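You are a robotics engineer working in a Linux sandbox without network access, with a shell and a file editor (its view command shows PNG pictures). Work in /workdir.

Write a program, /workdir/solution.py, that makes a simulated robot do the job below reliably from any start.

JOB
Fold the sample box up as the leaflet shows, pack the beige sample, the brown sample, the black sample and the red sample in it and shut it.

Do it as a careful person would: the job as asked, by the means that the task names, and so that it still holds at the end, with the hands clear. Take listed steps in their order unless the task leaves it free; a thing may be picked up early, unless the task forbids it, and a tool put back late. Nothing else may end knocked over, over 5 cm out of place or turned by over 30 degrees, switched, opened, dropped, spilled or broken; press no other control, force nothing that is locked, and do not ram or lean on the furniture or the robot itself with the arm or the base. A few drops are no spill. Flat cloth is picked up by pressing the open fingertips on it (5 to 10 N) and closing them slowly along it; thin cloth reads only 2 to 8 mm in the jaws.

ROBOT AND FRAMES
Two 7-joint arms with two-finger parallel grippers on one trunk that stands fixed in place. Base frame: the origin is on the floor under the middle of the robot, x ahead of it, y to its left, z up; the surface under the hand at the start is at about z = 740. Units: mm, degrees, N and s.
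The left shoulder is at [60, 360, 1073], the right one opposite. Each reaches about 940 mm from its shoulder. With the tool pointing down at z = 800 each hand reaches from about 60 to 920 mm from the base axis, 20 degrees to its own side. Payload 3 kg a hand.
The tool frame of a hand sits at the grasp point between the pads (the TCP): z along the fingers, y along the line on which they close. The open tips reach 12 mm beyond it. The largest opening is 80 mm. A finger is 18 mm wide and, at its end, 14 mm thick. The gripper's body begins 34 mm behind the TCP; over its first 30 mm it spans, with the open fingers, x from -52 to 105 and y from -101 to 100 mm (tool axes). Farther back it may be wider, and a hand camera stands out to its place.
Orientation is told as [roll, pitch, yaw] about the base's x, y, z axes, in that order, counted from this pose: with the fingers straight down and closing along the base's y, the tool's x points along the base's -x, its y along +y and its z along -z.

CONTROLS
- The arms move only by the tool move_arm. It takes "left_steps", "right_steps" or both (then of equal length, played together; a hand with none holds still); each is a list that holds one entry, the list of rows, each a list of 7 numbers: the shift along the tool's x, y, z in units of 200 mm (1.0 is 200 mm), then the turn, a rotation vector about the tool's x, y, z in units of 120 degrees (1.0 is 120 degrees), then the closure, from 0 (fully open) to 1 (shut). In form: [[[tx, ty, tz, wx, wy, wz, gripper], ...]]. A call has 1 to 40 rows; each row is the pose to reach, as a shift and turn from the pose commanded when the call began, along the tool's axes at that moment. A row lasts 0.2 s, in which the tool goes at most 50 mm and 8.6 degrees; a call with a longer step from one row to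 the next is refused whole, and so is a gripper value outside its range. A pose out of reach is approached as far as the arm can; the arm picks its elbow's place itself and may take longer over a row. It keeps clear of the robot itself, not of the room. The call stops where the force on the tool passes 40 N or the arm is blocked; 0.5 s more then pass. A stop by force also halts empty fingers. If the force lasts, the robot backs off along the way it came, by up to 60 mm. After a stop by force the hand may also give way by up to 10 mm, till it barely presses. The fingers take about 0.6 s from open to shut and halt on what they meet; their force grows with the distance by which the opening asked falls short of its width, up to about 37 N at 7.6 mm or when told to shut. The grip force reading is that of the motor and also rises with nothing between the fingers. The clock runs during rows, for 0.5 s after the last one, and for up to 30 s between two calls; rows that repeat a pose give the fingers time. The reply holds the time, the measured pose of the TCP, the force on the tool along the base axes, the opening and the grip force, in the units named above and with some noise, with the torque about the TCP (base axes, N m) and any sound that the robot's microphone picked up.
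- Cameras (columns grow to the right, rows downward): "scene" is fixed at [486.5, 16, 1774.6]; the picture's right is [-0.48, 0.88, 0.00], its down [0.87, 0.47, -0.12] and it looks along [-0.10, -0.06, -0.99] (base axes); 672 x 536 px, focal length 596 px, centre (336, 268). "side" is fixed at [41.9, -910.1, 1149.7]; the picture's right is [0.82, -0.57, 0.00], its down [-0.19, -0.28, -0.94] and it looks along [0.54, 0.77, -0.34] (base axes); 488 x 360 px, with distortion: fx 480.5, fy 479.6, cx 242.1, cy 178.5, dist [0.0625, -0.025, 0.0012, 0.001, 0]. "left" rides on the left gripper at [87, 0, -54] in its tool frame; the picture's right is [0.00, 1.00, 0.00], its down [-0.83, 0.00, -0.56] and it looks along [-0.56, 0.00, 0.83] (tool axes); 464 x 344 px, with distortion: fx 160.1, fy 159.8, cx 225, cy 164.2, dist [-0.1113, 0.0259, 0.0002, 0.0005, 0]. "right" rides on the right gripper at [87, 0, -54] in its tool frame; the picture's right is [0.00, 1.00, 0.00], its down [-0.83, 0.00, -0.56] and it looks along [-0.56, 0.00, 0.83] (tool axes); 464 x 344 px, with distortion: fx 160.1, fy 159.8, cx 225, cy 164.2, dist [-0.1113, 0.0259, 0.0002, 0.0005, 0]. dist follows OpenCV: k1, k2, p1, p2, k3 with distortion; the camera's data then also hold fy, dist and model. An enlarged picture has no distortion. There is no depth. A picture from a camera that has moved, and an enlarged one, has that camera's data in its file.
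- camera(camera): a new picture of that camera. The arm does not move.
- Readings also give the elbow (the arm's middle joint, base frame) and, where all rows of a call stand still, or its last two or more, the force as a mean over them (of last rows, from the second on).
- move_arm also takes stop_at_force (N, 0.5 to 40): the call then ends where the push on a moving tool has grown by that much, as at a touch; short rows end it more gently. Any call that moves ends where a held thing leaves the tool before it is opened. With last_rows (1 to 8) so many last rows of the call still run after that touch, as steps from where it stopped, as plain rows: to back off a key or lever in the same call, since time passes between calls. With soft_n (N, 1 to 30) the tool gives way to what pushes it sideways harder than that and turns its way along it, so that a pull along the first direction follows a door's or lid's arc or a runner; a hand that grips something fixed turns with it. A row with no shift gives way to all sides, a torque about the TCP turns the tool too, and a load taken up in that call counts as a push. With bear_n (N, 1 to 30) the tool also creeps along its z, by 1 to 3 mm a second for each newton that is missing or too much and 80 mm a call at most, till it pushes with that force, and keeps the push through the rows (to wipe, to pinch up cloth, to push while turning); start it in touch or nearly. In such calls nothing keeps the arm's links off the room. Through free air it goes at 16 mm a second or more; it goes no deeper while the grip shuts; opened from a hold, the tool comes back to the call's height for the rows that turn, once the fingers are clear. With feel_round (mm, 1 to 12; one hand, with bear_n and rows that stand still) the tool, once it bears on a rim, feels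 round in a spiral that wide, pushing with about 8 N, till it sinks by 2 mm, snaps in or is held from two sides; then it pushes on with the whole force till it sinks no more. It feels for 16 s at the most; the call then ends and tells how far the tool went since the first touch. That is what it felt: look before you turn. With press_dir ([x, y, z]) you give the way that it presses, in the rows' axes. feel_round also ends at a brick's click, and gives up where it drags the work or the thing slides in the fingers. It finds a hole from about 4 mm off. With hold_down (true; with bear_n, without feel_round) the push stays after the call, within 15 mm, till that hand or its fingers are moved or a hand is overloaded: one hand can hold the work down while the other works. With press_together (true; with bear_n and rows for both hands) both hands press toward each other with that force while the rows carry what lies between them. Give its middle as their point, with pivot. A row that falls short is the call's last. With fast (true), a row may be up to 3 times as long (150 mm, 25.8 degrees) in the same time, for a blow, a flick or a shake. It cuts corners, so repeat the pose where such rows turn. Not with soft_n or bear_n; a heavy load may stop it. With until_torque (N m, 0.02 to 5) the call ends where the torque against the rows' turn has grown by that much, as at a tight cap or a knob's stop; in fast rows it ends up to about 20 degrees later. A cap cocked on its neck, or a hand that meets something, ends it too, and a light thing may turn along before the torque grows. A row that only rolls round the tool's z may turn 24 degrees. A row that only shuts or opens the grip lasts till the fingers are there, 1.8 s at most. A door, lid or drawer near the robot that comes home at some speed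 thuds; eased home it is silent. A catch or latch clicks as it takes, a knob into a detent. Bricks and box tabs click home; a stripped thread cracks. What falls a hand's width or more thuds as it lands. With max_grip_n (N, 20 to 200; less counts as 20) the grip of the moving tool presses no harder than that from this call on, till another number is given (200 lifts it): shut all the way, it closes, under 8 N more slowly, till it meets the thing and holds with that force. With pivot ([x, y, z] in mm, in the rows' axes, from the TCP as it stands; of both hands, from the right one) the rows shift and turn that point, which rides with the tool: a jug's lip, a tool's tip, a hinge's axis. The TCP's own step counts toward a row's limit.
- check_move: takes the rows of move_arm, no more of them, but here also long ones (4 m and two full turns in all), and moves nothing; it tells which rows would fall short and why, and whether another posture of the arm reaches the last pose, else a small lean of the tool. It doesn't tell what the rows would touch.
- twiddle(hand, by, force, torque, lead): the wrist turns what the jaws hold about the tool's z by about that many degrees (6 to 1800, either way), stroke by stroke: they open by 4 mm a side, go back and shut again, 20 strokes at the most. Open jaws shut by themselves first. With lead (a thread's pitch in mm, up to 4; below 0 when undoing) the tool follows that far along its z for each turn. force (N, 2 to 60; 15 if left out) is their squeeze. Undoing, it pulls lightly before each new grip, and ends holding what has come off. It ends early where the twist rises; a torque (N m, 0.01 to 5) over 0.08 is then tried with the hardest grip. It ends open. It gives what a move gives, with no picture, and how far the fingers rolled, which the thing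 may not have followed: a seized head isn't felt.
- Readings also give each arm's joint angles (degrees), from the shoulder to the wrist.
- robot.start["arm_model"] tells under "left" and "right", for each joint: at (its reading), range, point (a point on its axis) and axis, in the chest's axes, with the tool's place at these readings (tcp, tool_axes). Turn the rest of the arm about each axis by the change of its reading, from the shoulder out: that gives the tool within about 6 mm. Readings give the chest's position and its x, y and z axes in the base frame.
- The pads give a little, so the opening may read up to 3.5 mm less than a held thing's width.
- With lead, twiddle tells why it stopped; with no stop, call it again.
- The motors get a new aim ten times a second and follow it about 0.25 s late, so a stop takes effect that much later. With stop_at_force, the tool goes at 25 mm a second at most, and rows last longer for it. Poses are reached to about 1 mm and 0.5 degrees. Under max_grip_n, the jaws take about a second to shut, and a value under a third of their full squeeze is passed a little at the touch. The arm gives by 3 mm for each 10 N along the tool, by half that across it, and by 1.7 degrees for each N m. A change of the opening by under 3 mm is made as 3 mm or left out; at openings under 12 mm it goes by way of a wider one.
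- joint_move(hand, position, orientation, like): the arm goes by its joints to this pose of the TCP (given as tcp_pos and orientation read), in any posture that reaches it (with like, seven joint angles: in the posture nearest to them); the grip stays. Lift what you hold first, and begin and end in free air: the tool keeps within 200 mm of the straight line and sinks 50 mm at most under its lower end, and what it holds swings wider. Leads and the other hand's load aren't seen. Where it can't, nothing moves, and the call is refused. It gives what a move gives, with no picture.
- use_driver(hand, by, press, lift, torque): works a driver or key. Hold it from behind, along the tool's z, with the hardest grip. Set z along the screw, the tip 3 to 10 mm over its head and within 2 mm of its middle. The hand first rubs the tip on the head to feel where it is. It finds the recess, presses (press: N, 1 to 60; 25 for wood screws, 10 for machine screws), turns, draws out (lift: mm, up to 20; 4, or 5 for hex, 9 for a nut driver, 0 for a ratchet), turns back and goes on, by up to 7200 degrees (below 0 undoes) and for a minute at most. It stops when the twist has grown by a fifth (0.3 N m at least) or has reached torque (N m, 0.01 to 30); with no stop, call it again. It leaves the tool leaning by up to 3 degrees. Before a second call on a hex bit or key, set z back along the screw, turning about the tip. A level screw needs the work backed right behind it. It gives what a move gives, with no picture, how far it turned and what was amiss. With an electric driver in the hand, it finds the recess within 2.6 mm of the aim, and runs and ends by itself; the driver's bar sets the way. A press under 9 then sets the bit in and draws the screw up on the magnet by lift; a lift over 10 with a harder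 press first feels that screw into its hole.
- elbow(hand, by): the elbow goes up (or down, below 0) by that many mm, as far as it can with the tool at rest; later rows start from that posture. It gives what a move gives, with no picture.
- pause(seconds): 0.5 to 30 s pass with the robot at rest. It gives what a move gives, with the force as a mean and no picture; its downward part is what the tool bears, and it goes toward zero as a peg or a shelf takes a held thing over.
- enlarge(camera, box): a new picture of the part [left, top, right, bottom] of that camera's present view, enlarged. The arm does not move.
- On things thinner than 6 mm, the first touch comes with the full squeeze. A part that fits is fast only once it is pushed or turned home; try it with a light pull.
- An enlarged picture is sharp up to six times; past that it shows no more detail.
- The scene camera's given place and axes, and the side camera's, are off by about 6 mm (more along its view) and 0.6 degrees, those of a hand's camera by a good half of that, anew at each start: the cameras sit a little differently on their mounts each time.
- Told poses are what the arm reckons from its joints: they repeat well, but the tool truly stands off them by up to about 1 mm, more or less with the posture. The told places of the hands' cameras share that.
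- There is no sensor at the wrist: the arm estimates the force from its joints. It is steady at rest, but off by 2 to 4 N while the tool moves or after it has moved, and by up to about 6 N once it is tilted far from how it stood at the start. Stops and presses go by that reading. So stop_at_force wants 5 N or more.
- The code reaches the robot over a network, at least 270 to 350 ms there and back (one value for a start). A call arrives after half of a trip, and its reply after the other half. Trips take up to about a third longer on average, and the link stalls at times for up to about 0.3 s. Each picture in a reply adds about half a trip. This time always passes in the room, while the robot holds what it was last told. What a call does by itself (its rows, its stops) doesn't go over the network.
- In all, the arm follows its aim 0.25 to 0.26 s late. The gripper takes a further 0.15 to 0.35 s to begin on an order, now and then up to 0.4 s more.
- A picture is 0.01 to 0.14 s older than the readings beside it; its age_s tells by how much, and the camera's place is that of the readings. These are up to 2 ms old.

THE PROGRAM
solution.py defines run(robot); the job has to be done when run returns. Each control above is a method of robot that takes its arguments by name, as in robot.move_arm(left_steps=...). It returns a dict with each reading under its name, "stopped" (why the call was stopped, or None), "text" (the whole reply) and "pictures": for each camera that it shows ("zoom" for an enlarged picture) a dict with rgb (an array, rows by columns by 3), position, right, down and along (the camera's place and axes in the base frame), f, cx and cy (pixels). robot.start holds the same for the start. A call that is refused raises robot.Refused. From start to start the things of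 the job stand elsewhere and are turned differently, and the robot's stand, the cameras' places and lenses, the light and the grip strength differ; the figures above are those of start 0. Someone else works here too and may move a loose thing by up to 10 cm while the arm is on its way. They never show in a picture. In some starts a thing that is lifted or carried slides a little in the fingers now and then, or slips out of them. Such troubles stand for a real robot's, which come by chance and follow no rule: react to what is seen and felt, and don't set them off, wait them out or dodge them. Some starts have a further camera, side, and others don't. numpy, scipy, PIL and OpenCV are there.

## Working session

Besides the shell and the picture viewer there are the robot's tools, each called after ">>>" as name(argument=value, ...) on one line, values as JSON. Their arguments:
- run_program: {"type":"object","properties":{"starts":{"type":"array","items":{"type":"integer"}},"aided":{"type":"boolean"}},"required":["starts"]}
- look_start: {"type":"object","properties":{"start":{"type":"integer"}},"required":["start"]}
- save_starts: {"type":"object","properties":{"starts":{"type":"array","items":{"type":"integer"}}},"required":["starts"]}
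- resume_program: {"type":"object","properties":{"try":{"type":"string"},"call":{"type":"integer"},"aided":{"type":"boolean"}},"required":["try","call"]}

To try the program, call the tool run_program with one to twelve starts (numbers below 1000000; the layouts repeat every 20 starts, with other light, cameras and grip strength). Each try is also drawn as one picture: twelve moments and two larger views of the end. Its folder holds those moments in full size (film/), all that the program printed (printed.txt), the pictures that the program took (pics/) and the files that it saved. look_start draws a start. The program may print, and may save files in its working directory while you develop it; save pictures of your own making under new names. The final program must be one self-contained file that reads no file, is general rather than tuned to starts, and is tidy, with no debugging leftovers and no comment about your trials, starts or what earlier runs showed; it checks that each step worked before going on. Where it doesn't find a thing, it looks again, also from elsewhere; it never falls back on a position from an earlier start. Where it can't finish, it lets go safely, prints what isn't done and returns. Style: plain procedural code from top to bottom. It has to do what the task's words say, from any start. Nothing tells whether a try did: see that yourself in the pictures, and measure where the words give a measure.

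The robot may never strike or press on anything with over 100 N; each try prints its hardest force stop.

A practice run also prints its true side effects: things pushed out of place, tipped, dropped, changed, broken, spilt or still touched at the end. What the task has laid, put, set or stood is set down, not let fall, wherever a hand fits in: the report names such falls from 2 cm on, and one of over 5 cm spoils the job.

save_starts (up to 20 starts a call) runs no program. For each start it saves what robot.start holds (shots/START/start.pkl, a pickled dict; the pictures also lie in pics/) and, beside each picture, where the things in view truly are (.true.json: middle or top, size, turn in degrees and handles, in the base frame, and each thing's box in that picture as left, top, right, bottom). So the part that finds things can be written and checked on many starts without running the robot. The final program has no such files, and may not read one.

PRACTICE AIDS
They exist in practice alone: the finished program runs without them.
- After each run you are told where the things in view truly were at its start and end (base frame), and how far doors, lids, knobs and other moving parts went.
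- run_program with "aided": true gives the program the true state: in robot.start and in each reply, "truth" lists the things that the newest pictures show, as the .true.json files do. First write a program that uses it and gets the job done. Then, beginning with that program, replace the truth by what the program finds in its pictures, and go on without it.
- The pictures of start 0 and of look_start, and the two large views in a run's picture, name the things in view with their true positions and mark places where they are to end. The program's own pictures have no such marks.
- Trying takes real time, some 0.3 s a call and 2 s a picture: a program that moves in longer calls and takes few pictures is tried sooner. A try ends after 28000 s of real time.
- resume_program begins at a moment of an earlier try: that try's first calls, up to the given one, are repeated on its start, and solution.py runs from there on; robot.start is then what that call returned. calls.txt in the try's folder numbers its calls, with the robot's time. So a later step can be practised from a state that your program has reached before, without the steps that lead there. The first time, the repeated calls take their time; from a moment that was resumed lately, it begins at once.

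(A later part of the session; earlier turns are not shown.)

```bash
    move(6, rest=1, left=[from_front(y, z, 25) for y, z in ((90, 82), (75, 80), (61, 76))])
    move(4, rest=1, left=[from_front(61, 66, 25), from_front(62, 58, 25)],
         right=behind_lid([(89, 73, 90, 25), (89, 79, 90, 25)]))
    move(10, left=[from_front(80, 62, 25), from_front(150, 90, 25)])
    feel(25, 4, right=behind_lid([(90, 84, 90, 20), (90, 97, 90, 15)]))
    pressed = tip_of("right")[2]
    wait(8)
    move(15, right=raised("right", 80))
    settle("right", at([0, -60, 200], lean(90)))
    S.bends.update({"back wall": 88.0, "lid": 92.0, "flap": 88.0})
    wait(5)
    settle("left", at([0, 170, 130], lean(-90)))
    locate("left", ["lid"])
    if pressed > 54 or S.bends["back wall"] + S.bends["lid"] < 173:
        raise Hitch("the lid is not down")


# ---------------------------------------------------------------- the job

def get_ready():
    views = attempt("find the blank", survey)
    attempt("measure the blank", calibrate_cameras)
    map_table(views)
    look_for_samples(COLOURS, views)
    S.work = work_place()
    swing("right", at([480, -400, 200], lean(0), 0, BASE))
    clear_the_way()
    attempt("slide the blank to its place", slide_blank)


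def fold_sides():
    for end in "+-":
        attempt("fold a side up", fold_side, end)


def fold_ears():
    for hand, name in (("right", "back ear-"), ("right", "back ear+"), ("left", "front ear+"), ("left", "front ear-")):
        attempt(f"fold a {name[:-1]} in", fold_ear, hand, name)


def fold_front():
    attempt("straighten the sides", straighten_sides)
    attempt("lock the front wall", lock_front_wall)


def fold_lid():
    for end in "+-":
        attempt("fold a wing", fold_wing, end)
    attempt("fold the flap", fold_flap)


def fold_back():
    attempt("raise the back wall", raise_back_wall)


def pack_samples():
    for colour in COLOURS:
        attempt(f"pack the {colour} sample", pack, colour, tries=5)


def shut():
    attempt("shut the lid", shut_lid)


STEPS = [("laying the blank out", get_ready), ("folding the sides", fold_sides), ("folding the ears", fold_ears),
         ("locking the front wall", fold_front), ("folding the wings and the flap", fold_lid),
         ("raising the back wall", fold_back), ("packing the samples", pack_samples), ("shutting the lid", shut)]


def begin(robot):
    S.robot, S.reading = robot, robot.start
    S.aim = {hand: measured(hand) for hand in HANDS}
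    S.camera_error = {hand: np.zeros(6) for hand in HANDS}
    S.box = np.array([500.0, 0.0, 0.0])
    S.bends, S.springy = dict.fromkeys(PANELS, 0.0), set()
    S.holds, S.samples, S.packed, S.pinched = {}, {}, [], False


def run(robot):
    begin(robot)
    for index, (_, step) in enumerate(STEPS):
        try:
            step()
        except (GiveUp, Hitch, robot.Refused) as trouble:
            print(f"Stopped: {trouble}.  Not done: {', '.join(name for name, _ in STEPS[index:])}.")
            break
    else:
        print("The box is folded, packed and shut.")
    for hand in HANDS:
        withdraw(hand)
E
sed -i 's/^BASE = /GRIP_HEIGHT = 4.0\nWORK_X, WORK_Y = 520.0, -20.0\nBASE = /' dev/p0_head.py
cat > dev/build.sh <<'E'
#!/bin/bash
# build.sh            -> final solution.py
# build.sh dev [first last [state.pkl]] -> with the logging hook
cd /workdir; cat dev/p0_head.py dev/p1_motion.py dev/p2_vision.py dev/p2b_things.py dev/p3_job.py > /tmp/main.py
if [ "$1" = dev ]; then
  (cat /tmp/main.py; echo "FIRST,LAST=${2:-0},${3:-99}"; if [ -n "$4" ]; then echo "STATE='$(gzip -c $4 | base64 -w0)'"; else echo "STATE=None"; fi; cat dev/hook.py $5) > solution.py
else cp /tmp/main.py solution.py; fi
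python3 -m py_compile solution.py && wc -l solution.py
E
chmod +x dev/build.sh
cat > dev/hook.py <<'E'
# ======== development hook (not part of the final program)
import pickle,sys,gzip,base64,traceback,re
np.set_printoptions(precision=1,suppress=True,linewidth=250)
D=SimpleNamespace(n=0,truth={},things=[],views=0,last=None,saw=set())
NM={'side+':'left side','side-':'right side','front ear+':'left front ear','front ear-':'right front ear','back ear+':'left back ear','back ear-':'right back ear','front wall':'front wall','wall top':'wall top','inner wall':'inner wall','back wall':'back wall','lid':'lid','flap':'lid flap','wing+':'left lid wing','wing-':'right lid wing'}
SH={'side+':'sF','side-':'sN','front ear+':'efF','front ear-':'efN','back ear+':'ebF','back ear-':'ebN','front wall':'fw','wall top':'top','inner wall':'in','back wall':'bw','lid':'lid','flap':'flap','wing+':'wF','wing-':'wN'}
def log(*a):
    with open('log.txt','a') as f: f.write(re.sub(r' +',' ',' '.join(map(str,a))).replace('[ ','[')+'\n')
_print=print
def print(*a): _print(*a); log('PRINT',*a)
def tb(k): return D.truth.get('sample box '+NM[k],{}).get('now')
def truebox():
    b=D.truth.get('sample box')
    if b is None: return None
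    fr=np.array([*b['centre'][:2],wrap(b['yaw']-180)]); A=[(0,0)]; B=[b['centre'][:2]]
    flat=lambda *ks: all(abs(tb(k) or 0)<1 for k in ks)
    P={'side+':(86.6,0),'side-':(-86.6,0),'front wall':(0,81.6),'back wall':(0,-81.6)}
    if flat('back wall'): P['lid']=(0,-128.6)
    if flat('back wall','lid'): P['flap']=(0,-281.7)
    if flat('front wall'): P['wall top']=(0,128.5)
    for k,p in P.items():
        t=D.truth.get('sample box '+NM[k])
        if t and t['name'] in D.saw: A.append(p); B.append(t['pivot'][:2])
    if len(A)<4 or 'sample box' not in D.saw: return fr
    A,B=np.array(A,float),np.array(B,float); a,b=A-A.mean(0),B-B.mean(0); th=np.degrees(np.arctan2((a[:,0]*b[:,1]-a[:,1]*b[:,0]).sum(),(a*b).sum()))
    return np.r_[B.mean(0)-turn(UP,th)[:2,:2]@A.mean(0),th]
class Proxy:
    def __init__(s,r): s.r=r; s.start=r.start; s.Refused=r.Refused; s.note(r.start)
    def note(s,r):
        if r.get('truth'):
            D.things=r['truth']; D.saw={t['name'] for t in D.things}
            for t in r['truth']: D.truth[t['name']]=t
    def __getattr__(s,name):
        def call(**kw):
            st=[f for f in traceback.extract_stack()[:-1] if f.name not in('move','feel','settle','set_opening','look','swing','wait','<lambda>')][-1]
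            try: r=getattr(s.r,name)(**kw)
            except s.Refused as e: log('REFUSED',name,st.name,e); raise
            D.n+=1; s.note(r)
            if name=='camera': D.last=r['pictures'][kw['camera']]; return r
            hs=[h for h in HANDS if h+'_steps' in kw or kw.get('hand')==h]
            o=f"[{D.n}] {st.name}:{st.lineno}{'' if name=='move_arm' else ' '+name[:5]} {r.get('clock')}"; Rz=turn(UP,S.box[2])
            for h in hs:
                p,R,w=measured(h,r); o+=f" {h[0].upper()}{within(p+12*R[:,2],S.box)} F{np.round(np.array(r[h+'_ft_force'])@Rz).astype(int)} w{w}"
                if name=='joint_move': o+=f" q{np.round(r[h+'_joint angles']).astype(int)}"
            for h in HANDS:
                if h not in hs and (h in S.holds or not hs): o+=f" {h[0]}F{np.round(np.array(r[h+'_ft_force'])@Rz).astype(int)}"
            A={k:tb(k) for k in NM if tb(k) is not None}; old=getattr(D,'A',{})
            o+=' | '+' '.join(f'{SH[k]}={v:.0f}' for k,v in A.items() if abs(v-old.get(k,0))>1.5); D.A={k:v if abs(v-old.get(k,0))>1.5 else old.get(k,0) for k,v in A.items()}
            t=truebox()
            if t is not None and 'sample box' in D.saw and np.abs(t-S.box).max()>1.5: o+=f' box{t-S.box}'
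            extra=[l for l in r['text'].split('\n') if not l.startswith(('clock','left_','right_','chest','left joints','right joints','stops so far')) and l!=r['stopped'] and 'its own' not in l]
            sp=re.sub(r'stopped in row |the force on the tool |; the comm.*|\(the read.*?\)','',r['stopped'] or '').replace('changed by as much as was asked','touch')
            log(o,('| '+sp) if sp else '',*extra)
            with open('joints.txt','a') as f: f.write(' '.join(map(str,[D.n]+[v for h in HANDS for k in ('_tcp_pos','_orientation','_joint angles','_elbow') for v in r[h+k]]))+'\n')
            return r
        return call
_look,_locate,_see,_fit=look,locate,see_samples,fit_box
def look(hand):
    v=_look(hand)
    with open('views.pkl','ab') as f: pickle.dump(dict(n=D.n,hand=hand,picture=D.last,reading={k:x for k,x in S.reading.items() if k not in('pictures','truth','text')},box=S.box.copy(),bends=dict(S.bends),springy=set(S.springy),error=dict(S.camera_error),tint=getattr(S,'tint',None),things=D.things,true=truebox(),true_bends={k:tb(k) for k in NM},by=traceback.extract_stack()[-3].name),f)
    return v
def fit_box(*a,**k): D.fit=_fit(*a,**k); return D.fit
def locate(hand,unsure=()):
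    try: return _locate(hand,unsure)
    finally:
        t=truebox(); log(f'[{D.n}] LOC {hand[0]} {S.box} err',None if t is None else S.box-t,f'hits {D.fit.hits} {D.fit.share:.2f}',*[f"{SH[k]}={S.bends[k]:.0f}/{tb(k)}".replace('.0','') for k in sorted(S.springy) if k in unsure or (tb(k) is not None and abs(S.bends[k]-tb(k))>5)])
def see_samples(*a):
    r=_see(*a); T=[t for t in D.things if t['name']=='sample']; o=[]
    for c in sorted(r):
        f=S.samples[c]; t=min(T,key=lambda t:np.linalg.norm(t['centre'][:2]-f[:2])) if T else None
        o.append(f'{c}{np.round(f).astype(int)}'+(f" e{np.r_[f[:2]-t['centre'][:2],wrap(f[2]-t['yaw'],-90,180)]}" if t and np.linalg.norm(t['centre'][:2]-f[:2])<40 else ''))
    log(f'[{D.n}] SEE',*o); return r
def staged(i,step):
    def go():
        log(f'==== stage {i} call {D.n}'); pickle.dump({k:v for k,v in vars(S).items() if k not in('robot','reading')},open(f'state{i}.pkl','wb'))
        if FIRST<=i<=LAST: step()
        if i==0 and FIRST==0: log('work',S.work,'cam',*[np.array2string(S.camera_error[h],precision=2) for h in HANDS])
        if i==LAST: raise StopIteration
    return go
STEPS=[(n,staged(i,s)) for i,(n,s) in enumerate(STEPS)]
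_begin,_run=begin,run
def begin(robot):
    _begin(robot)
    if STATE: vars(S).update(pickle.loads(gzip.decompress(base64.b64decode(STATE))))
def run(robot):
    try: _run(Proxy(robot))
    except StopIteration: pickle.dump({k:v for k,v in vars(S).items() if k not in('robot','reading')},open(f'state{LAST+1}.pkl','wb')); log(f'==== stage {LAST+1} call {D.n}')
    except Exception: log(traceback.format_exc()); raise
E
dev/build.sh dev; grep -c '^def ' /tmp/main.py; grep -E '^(def|[A-Z_]+ =)' /tmp/main.py | sed 's/(.*//' | sort | uniq -d
```

```text
1326 solution.py
93
```

```bash
cd /workdir && wc -l dev/*.py && cat dev/build.sh
```

```text
     7 dev/chk.py
    23 dev/e1.py
    12 dev/e2.py
    19 dev/e3.py
    19 dev/e4_shut.py
    19 dev/e5.py
    88 dev/hook.py
    49 dev/kin.py
   368 dev/lib.py
    89 dev/model.py
    26 dev/off.py
    20 dev/ov.py
    93 dev/p0_head.py
   163 dev/p1_motion.py
   228 dev/p2_vision.py
   135 dev/p2b_things.py
   617 dev/p3_job.py
    24 dev/pol.py
    20 dev/st1.py
    21 dev/tops.py
    12 dev/view.py
  2052 total
#!/bin/bash
# build.sh            -> final solution.py
# build.sh dev [first last [state.pkl]] -> with the logging hook
cd /workdir; cat dev/p0_head.py dev/p1_motion.py dev/p2_vision.py dev/p2b_things.py dev/p3_job.py > /tmp/main.py
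if [ "$1" = dev ]; then
  (cat /tmp/main.py; echo "FIRST,LAST=${2:-0},${3:-99}"; if [ -n "$4" ]; then echo "STATE='$(gzip -c $4 | base64 -w0)'"; else echo "STATE=None"; fi; cat dev/hook.py $5) > solution.py
else cp /tmp/main.py solution.py; fi
python3 -m py_compile solution.py && wc -l solution.py
```

```bash
cd /workdir && cat dev/p0_head.py dev/p1_motion.py
```

```text
"""Fold the sample box, pack the four samples in it and shut it.

Places on the box are given in its own frame: the origin lies on the table under the middle of its
floor, Y points to the front wall (the robot's left) and X away from the robot.  Lengths are in mm,
angles in degrees.  A hand's pose is (TCP position, tool axes, opening) in the base frame.
"""
from types import SimpleNamespace

import cv2
import numpy as np
from scipy.optimize import least_squares, linear_sum_assignment
from scipy.spatial.transform import Rotation

HANDS = ("left", "right")
COLOURS = ("beige", "brown", "black", "red")
TABLE = 740.0
UP = np.array([0.0, 0.0, 1.0])
FINGERS_DOWN = np.diag([-1.0, 1.0, -1.0])
SHOULDER = {"left": np.array([60.0, 360.0]), "right": np.array([60.0, -360.0])}
SAMPLE = (66.0, 45.0, 18.0)
CARD = 2.6
HOLD_FORCE = 28.0
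GRIP_HEIGHT = 4.0
WORK_X, WORK_Y = 520.0, -20.0
BASE = (0.0, 0.0, 0.0)

# The panels of the blank, parents first: parent, a point on the hinge, the way the panel points
# from its hinge, and its outline.  A name ending in + or - is the far or the near one of a pair.
PANELS = {}
for name, parent, hinge, way, half in (
        ("floor", None, (0, 0), (0, 1), [(86.6, -81.6), (86.6, 81.6)]),
        ("front wall", "floor", (0, 81.6), (0, 1), [(88.2, 81.6), (88.2, 128.5)]),
        ("wall top", "front wall", (0, 128.5), (0, 1), [(84, 128.5), (84, 135.3)]),
        ("inner wall", "wall top", (0, 135.3), (0, 1), [(83.5, 135.3), (80.3, 180.4)]),
        ("back wall", "floor", (0, -81.6), (0, -1), [(86.2, -128.6), (86.2, -81.6)]),
        ("lid", "back wall", (0, -128.6), (0, -1), [(81.8, -281.7), (81.8, -128.6)]),
        ("flap", "lid", (0, -281.7), (0, -1), [(65.3, -319.8), (77, -281.7)])):
    PANELS[name] = (parent, hinge, way, half + [(-x, y) for x, y in half[::-1]])
for sign, end in ((1, "+"), (-1, "-")):
    for name, parent, hinge, way, outline in (
            ("side", "floor", (86.6, 0), (1, 0), [(86.6, -78.2), (133.4, -78.2), (133.4, 78.2), (86.6, 78.2)]),
            ("back ear", "side" + end, (0, -78.2), (0, -1),
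             [(89.7, -132), (121, -132), (131.3, -112.5), (131.3, -78.2), (89.7, -78.2)]),
            ("front ear", "side" + end, (0, 78.2), (0, 1),
             [(89.7, 78.2), (131.3, 78.2), (131.3, 118), (121, 137.8), (89.7, 137.8)]),
            ("tab", "inner wall", (0, 180.4), (0, 1), [(30, 180.4), (64, 180.4), (62, 183.6), (32, 183.6)]),
            ("wing", "lid", (81.8, 0), (1, 0),
             [(81.8, -275), (120.3, -258.5), (120.3, -176.5), (112.5, -160.5), (103, -146.5), (93, -137.5),
              (81.8, -134)])):
        PANELS[name + end] = (parent, (sign * hinge[0], hinge[1]), (sign * way[0], way[1]),
                              [(sign * x, y) for x, y in outline][::sign])

# What the program knows at the moment; run() fills it in.
S = SimpleNamespace()


class Hitch(Exception):
    """A step went wrong; it may be tried again."""


class GiveUp(Exception):
    """A step failed and could not be put right."""


def sin(degrees):
    return np.sin(np.radians(degrees))


def cos(degrees):
    return np.cos(np.radians(degrees))


def turn(axis, degrees):
    return Rotation.from_rotvec(np.radians(degrees) * np.asarray(axis, float)).as_matrix()


def wrap(degrees, lowest=-180.0, span=360.0):
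    return (degrees - lowest) % span + lowest


def place(points, frame):
    """Points of a frame (x, y, yaw) that lies on the table, in the base frame."""
    return np.asarray(points, float) @ turn(UP, frame[2]).T + [frame[0], frame[1], TABLE]


def within(points, frame):
    """Points of the base frame, in a frame (x, y, yaw) that lies on the table."""
    return (np.asarray(points, float) - [frame[0], frame[1], TABLE]) @ turn(UP, frame[2])


def grid(xs, ys, z=0.0):
    x, y = np.meshgrid(xs, ys, indexing="ij")
    return np.stack([x, y, np.full(x.shape, float(z))], -1)


# ---------------------------------------------------------------- moving the hands

def lean(yaw, to_front=0.0, to_far=0.0):
    """A hand that points down, turned by yaw (at 0 it closes along Y, its camera toward -X), with its
    wrist leaning toward +Y and toward +X."""
    return turn([1, 0, 0], -to_front) @ turn([0, 1, 0], to_far) @ turn(UP, yaw)


def at(tip, attitude, opening=0.0, frame=None):
    """The pose that has the middle of the fingertips at a point of the box's frame, or of another."""
    frame = S.box if frame is None else frame
    axes = turn(UP, frame[2]) @ attitude @ FINGERS_DOWN
    return place(tip, frame) - 12 * axes[:, 2], axes, opening


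def measured(hand, reading=None):
    reading = reading or S.reading
    axes = Rotation.from_euler("xyz", reading[hand + "_orientation"], degrees=True).as_matrix() @ FINGERS_DOWN
    return np.array(reading[hand + "_tcp_pos"], float), axes, reading[hand + "_gripper_width"]


def tip_of(hand):
    position, axes, _ = measured(hand)
    return within(position + 12 * axes[:, 2], S.box)


def width(hand):
    return S.reading[hand + "_gripper_width"]


def force(hand):
    return np.array(S.reading[hand + "_ft_force"], float)


def aim_where_it_is(hand):
    S.aim[hand] = (*measured(hand)[:2], S.aim[hand][2])


def shifted(hand, by=(0, 0, 0), opening=None):
    position, axes, now = S.aim[hand]
    return position + by, axes, now if opening is None else opening


def raised(hand, height, opening=None):
    """The hand's pose, lifted till its tips are at least that high."""
    return shifted(hand, UP * max(0.0, TABLE + height + 12 - S.aim[hand][0][2]), opening)


def turn_between(a, b):
    return Rotation.from_matrix(a[1].T @ b[1]).as_rotvec(degrees=True)


def move(step=45.0, rest=0, may_stop=False, options=None, **ways):
    """Takes each named hand through its poses, in rows of at most step mm, and keeps it at the last one
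    for rest rows.  Returns why the robot stopped, if it did; a stop that wasn't asked for is a hitch."""
    options = options or {}
    ways = {hand: [S.aim[hand], *(way if isinstance(way, list) else [way])] for hand, way in ways.items()}
    rows = {hand: [] for hand in ways}
    for leg in range(1, max(map(len, ways.values()))):
        ends = {hand: (way[min(leg, len(way)) - 1], way[min(leg, len(way) - 1)]) for hand, way in ways.items()}
        count = int(np.ceil(max(max(np.linalg.norm(b[0] - a[0]) / step, np.linalg.norm(turn_between(a, b)) / 8, 1)
                                for a, b in ends.values())))
        for hand, (a, b) in ends.items():
            rows[hand] += [(a[0] + (b[0] - a[0]) * share, a[1] @ turn(turn_between(a, b), share),
                            a[2] + (b[2] - a[2]) * share) for share in np.arange(1, count + 1) / count]
    for hand in ways:
        rows[hand] += rows[hand][-1:] * rest
        S.holds.pop(hand, None)
    for first in range(0, len(rows[hand]), 40):
        steps = {hand + "_steps": [[[*map(float, (row[0] - S.aim[hand][0]) @ S.aim[hand][1] / 200),
                                     *map(float, turn_between(S.aim[hand], row) / 120),
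                                     float(np.clip(1 - row[2] / 80, 0, 1))] for row in rows[hand][first:first + 40]]]
                 for hand in ways}
        S.reading = S.robot.move_arm(**steps, **options)
        stopped = S.reading["stopped"]
        for hand in ways:
            S.aim[hand] = rows[hand][first:first + 40][-1]
            if stopped or "bear_n" in options:
                aim_where_it_is(hand)
        if stopped:
            break
    if stopped and "passed its limit" in stopped:
        for hand in HANDS:
            aim_where_it_is(hand)
        for hand, spot in list(S.holds.items()):
            press_down(hand, spot)
    if stopped and not may_stop:
        raise Hitch(stopped)
    return stopped


def feel(newtons, step, **ways):
    """A move that ends at a touch; tells whether it did."""
    return bool(move(step, may_stop=True, options={"stop_at_force": newtons}, **ways))


def settle(hand, way, step=45.0):
    """A move that ends at rest in free air, where the reading can correct the aim."""
    move(step, rest=2, **{hand: way})
    aim_where_it_is(hand)


def wait(seconds):
    S.reading = S.robot.pause(seconds=seconds)


def set_opening(hand, opening):
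    move(**{hand: shifted(hand, opening=opening)})


def swing(hand, pose):
    """Goes to a pose in free air by the joints, into the posture with the elbow a little outward."""
    position, axes, opening = pose
    mirror = -1 if hand == "left" else 1
    out = position[:2] - SHOULDER[hand]
    bearing = mirror * np.degrees(np.arctan2(out[1], out[0]))
    yaw = wrap(mirror * np.degrees(np.arctan2(-axes[1, 0], -axes[0, 0])), -110)
    posture = [bearing - 24, 35, 35, 120, -24, 35, bearing - yaw + 21]
    try:
        S.reading = S.robot.joint_move(
            hand=hand, position=[float(v) for v in position], like=[float(v) for v in posture],
            orientation=Rotation.from_matrix(axes @ FINGERS_DOWN).as_euler("xyz", degrees=True).tolist())
    except S.robot.Refused as refusal:
        raise Hitch(str(refusal))
    aim_where_it_is(hand)
    if S.reading["stopped"]:
        raise Hitch(S.reading["stopped"])
    if abs(opening - S.aim[hand][2]) > 1:
        set_opening(hand, opening)


def press_down(hand, spot, ease=(0, 0, 0)):
    """Bears on the card and keeps that push while the other hand works."""
    down = (-UP @ S.aim[hand][1]).tolist()
    move(rest=3, options={"bear_n": HOLD_FORCE, "hold_down": True, "press_dir": down}, **{hand: shifted(hand, ease)})
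    S.holds[hand] = spot


def withdraw(hand):
    """Takes a hand off the work and to its waiting place on its own side."""
    if 2 < width(hand) < 25 and S.aim[hand][2] < 1:
        set_opening(hand, 34)
    if tip_of(hand)[2] < 100:
        move(rest=1, may_stop=True, **{hand: shifted(hand, -40 * S.aim[hand][1][:, 2])})
        aim_where_it_is(hand)
    position, axes, opening = raised(hand, 130)
    waiting = place([0, 270 if hand == "left" else -370, position[2] - TABLE], S.box)
    move(may_stop=True, **{hand: [(position, axes, opening), (waiting, axes, opening)]})
    aim_where_it_is(hand)


def attempt(what, step, *arguments, tries=3):
    """Runs a step till it works, clearing the hands after each hitch."""
    for _ in range(tries):
        try:
            return step(*arguments)
        except Hitch as hitch:
            print(f"{what}: {hitch}")
            for hand in sorted(HANDS, key=lambda hand: hand in S.holds):
                withdraw(hand)
    raise GiveUp(f"could not {what}")
```

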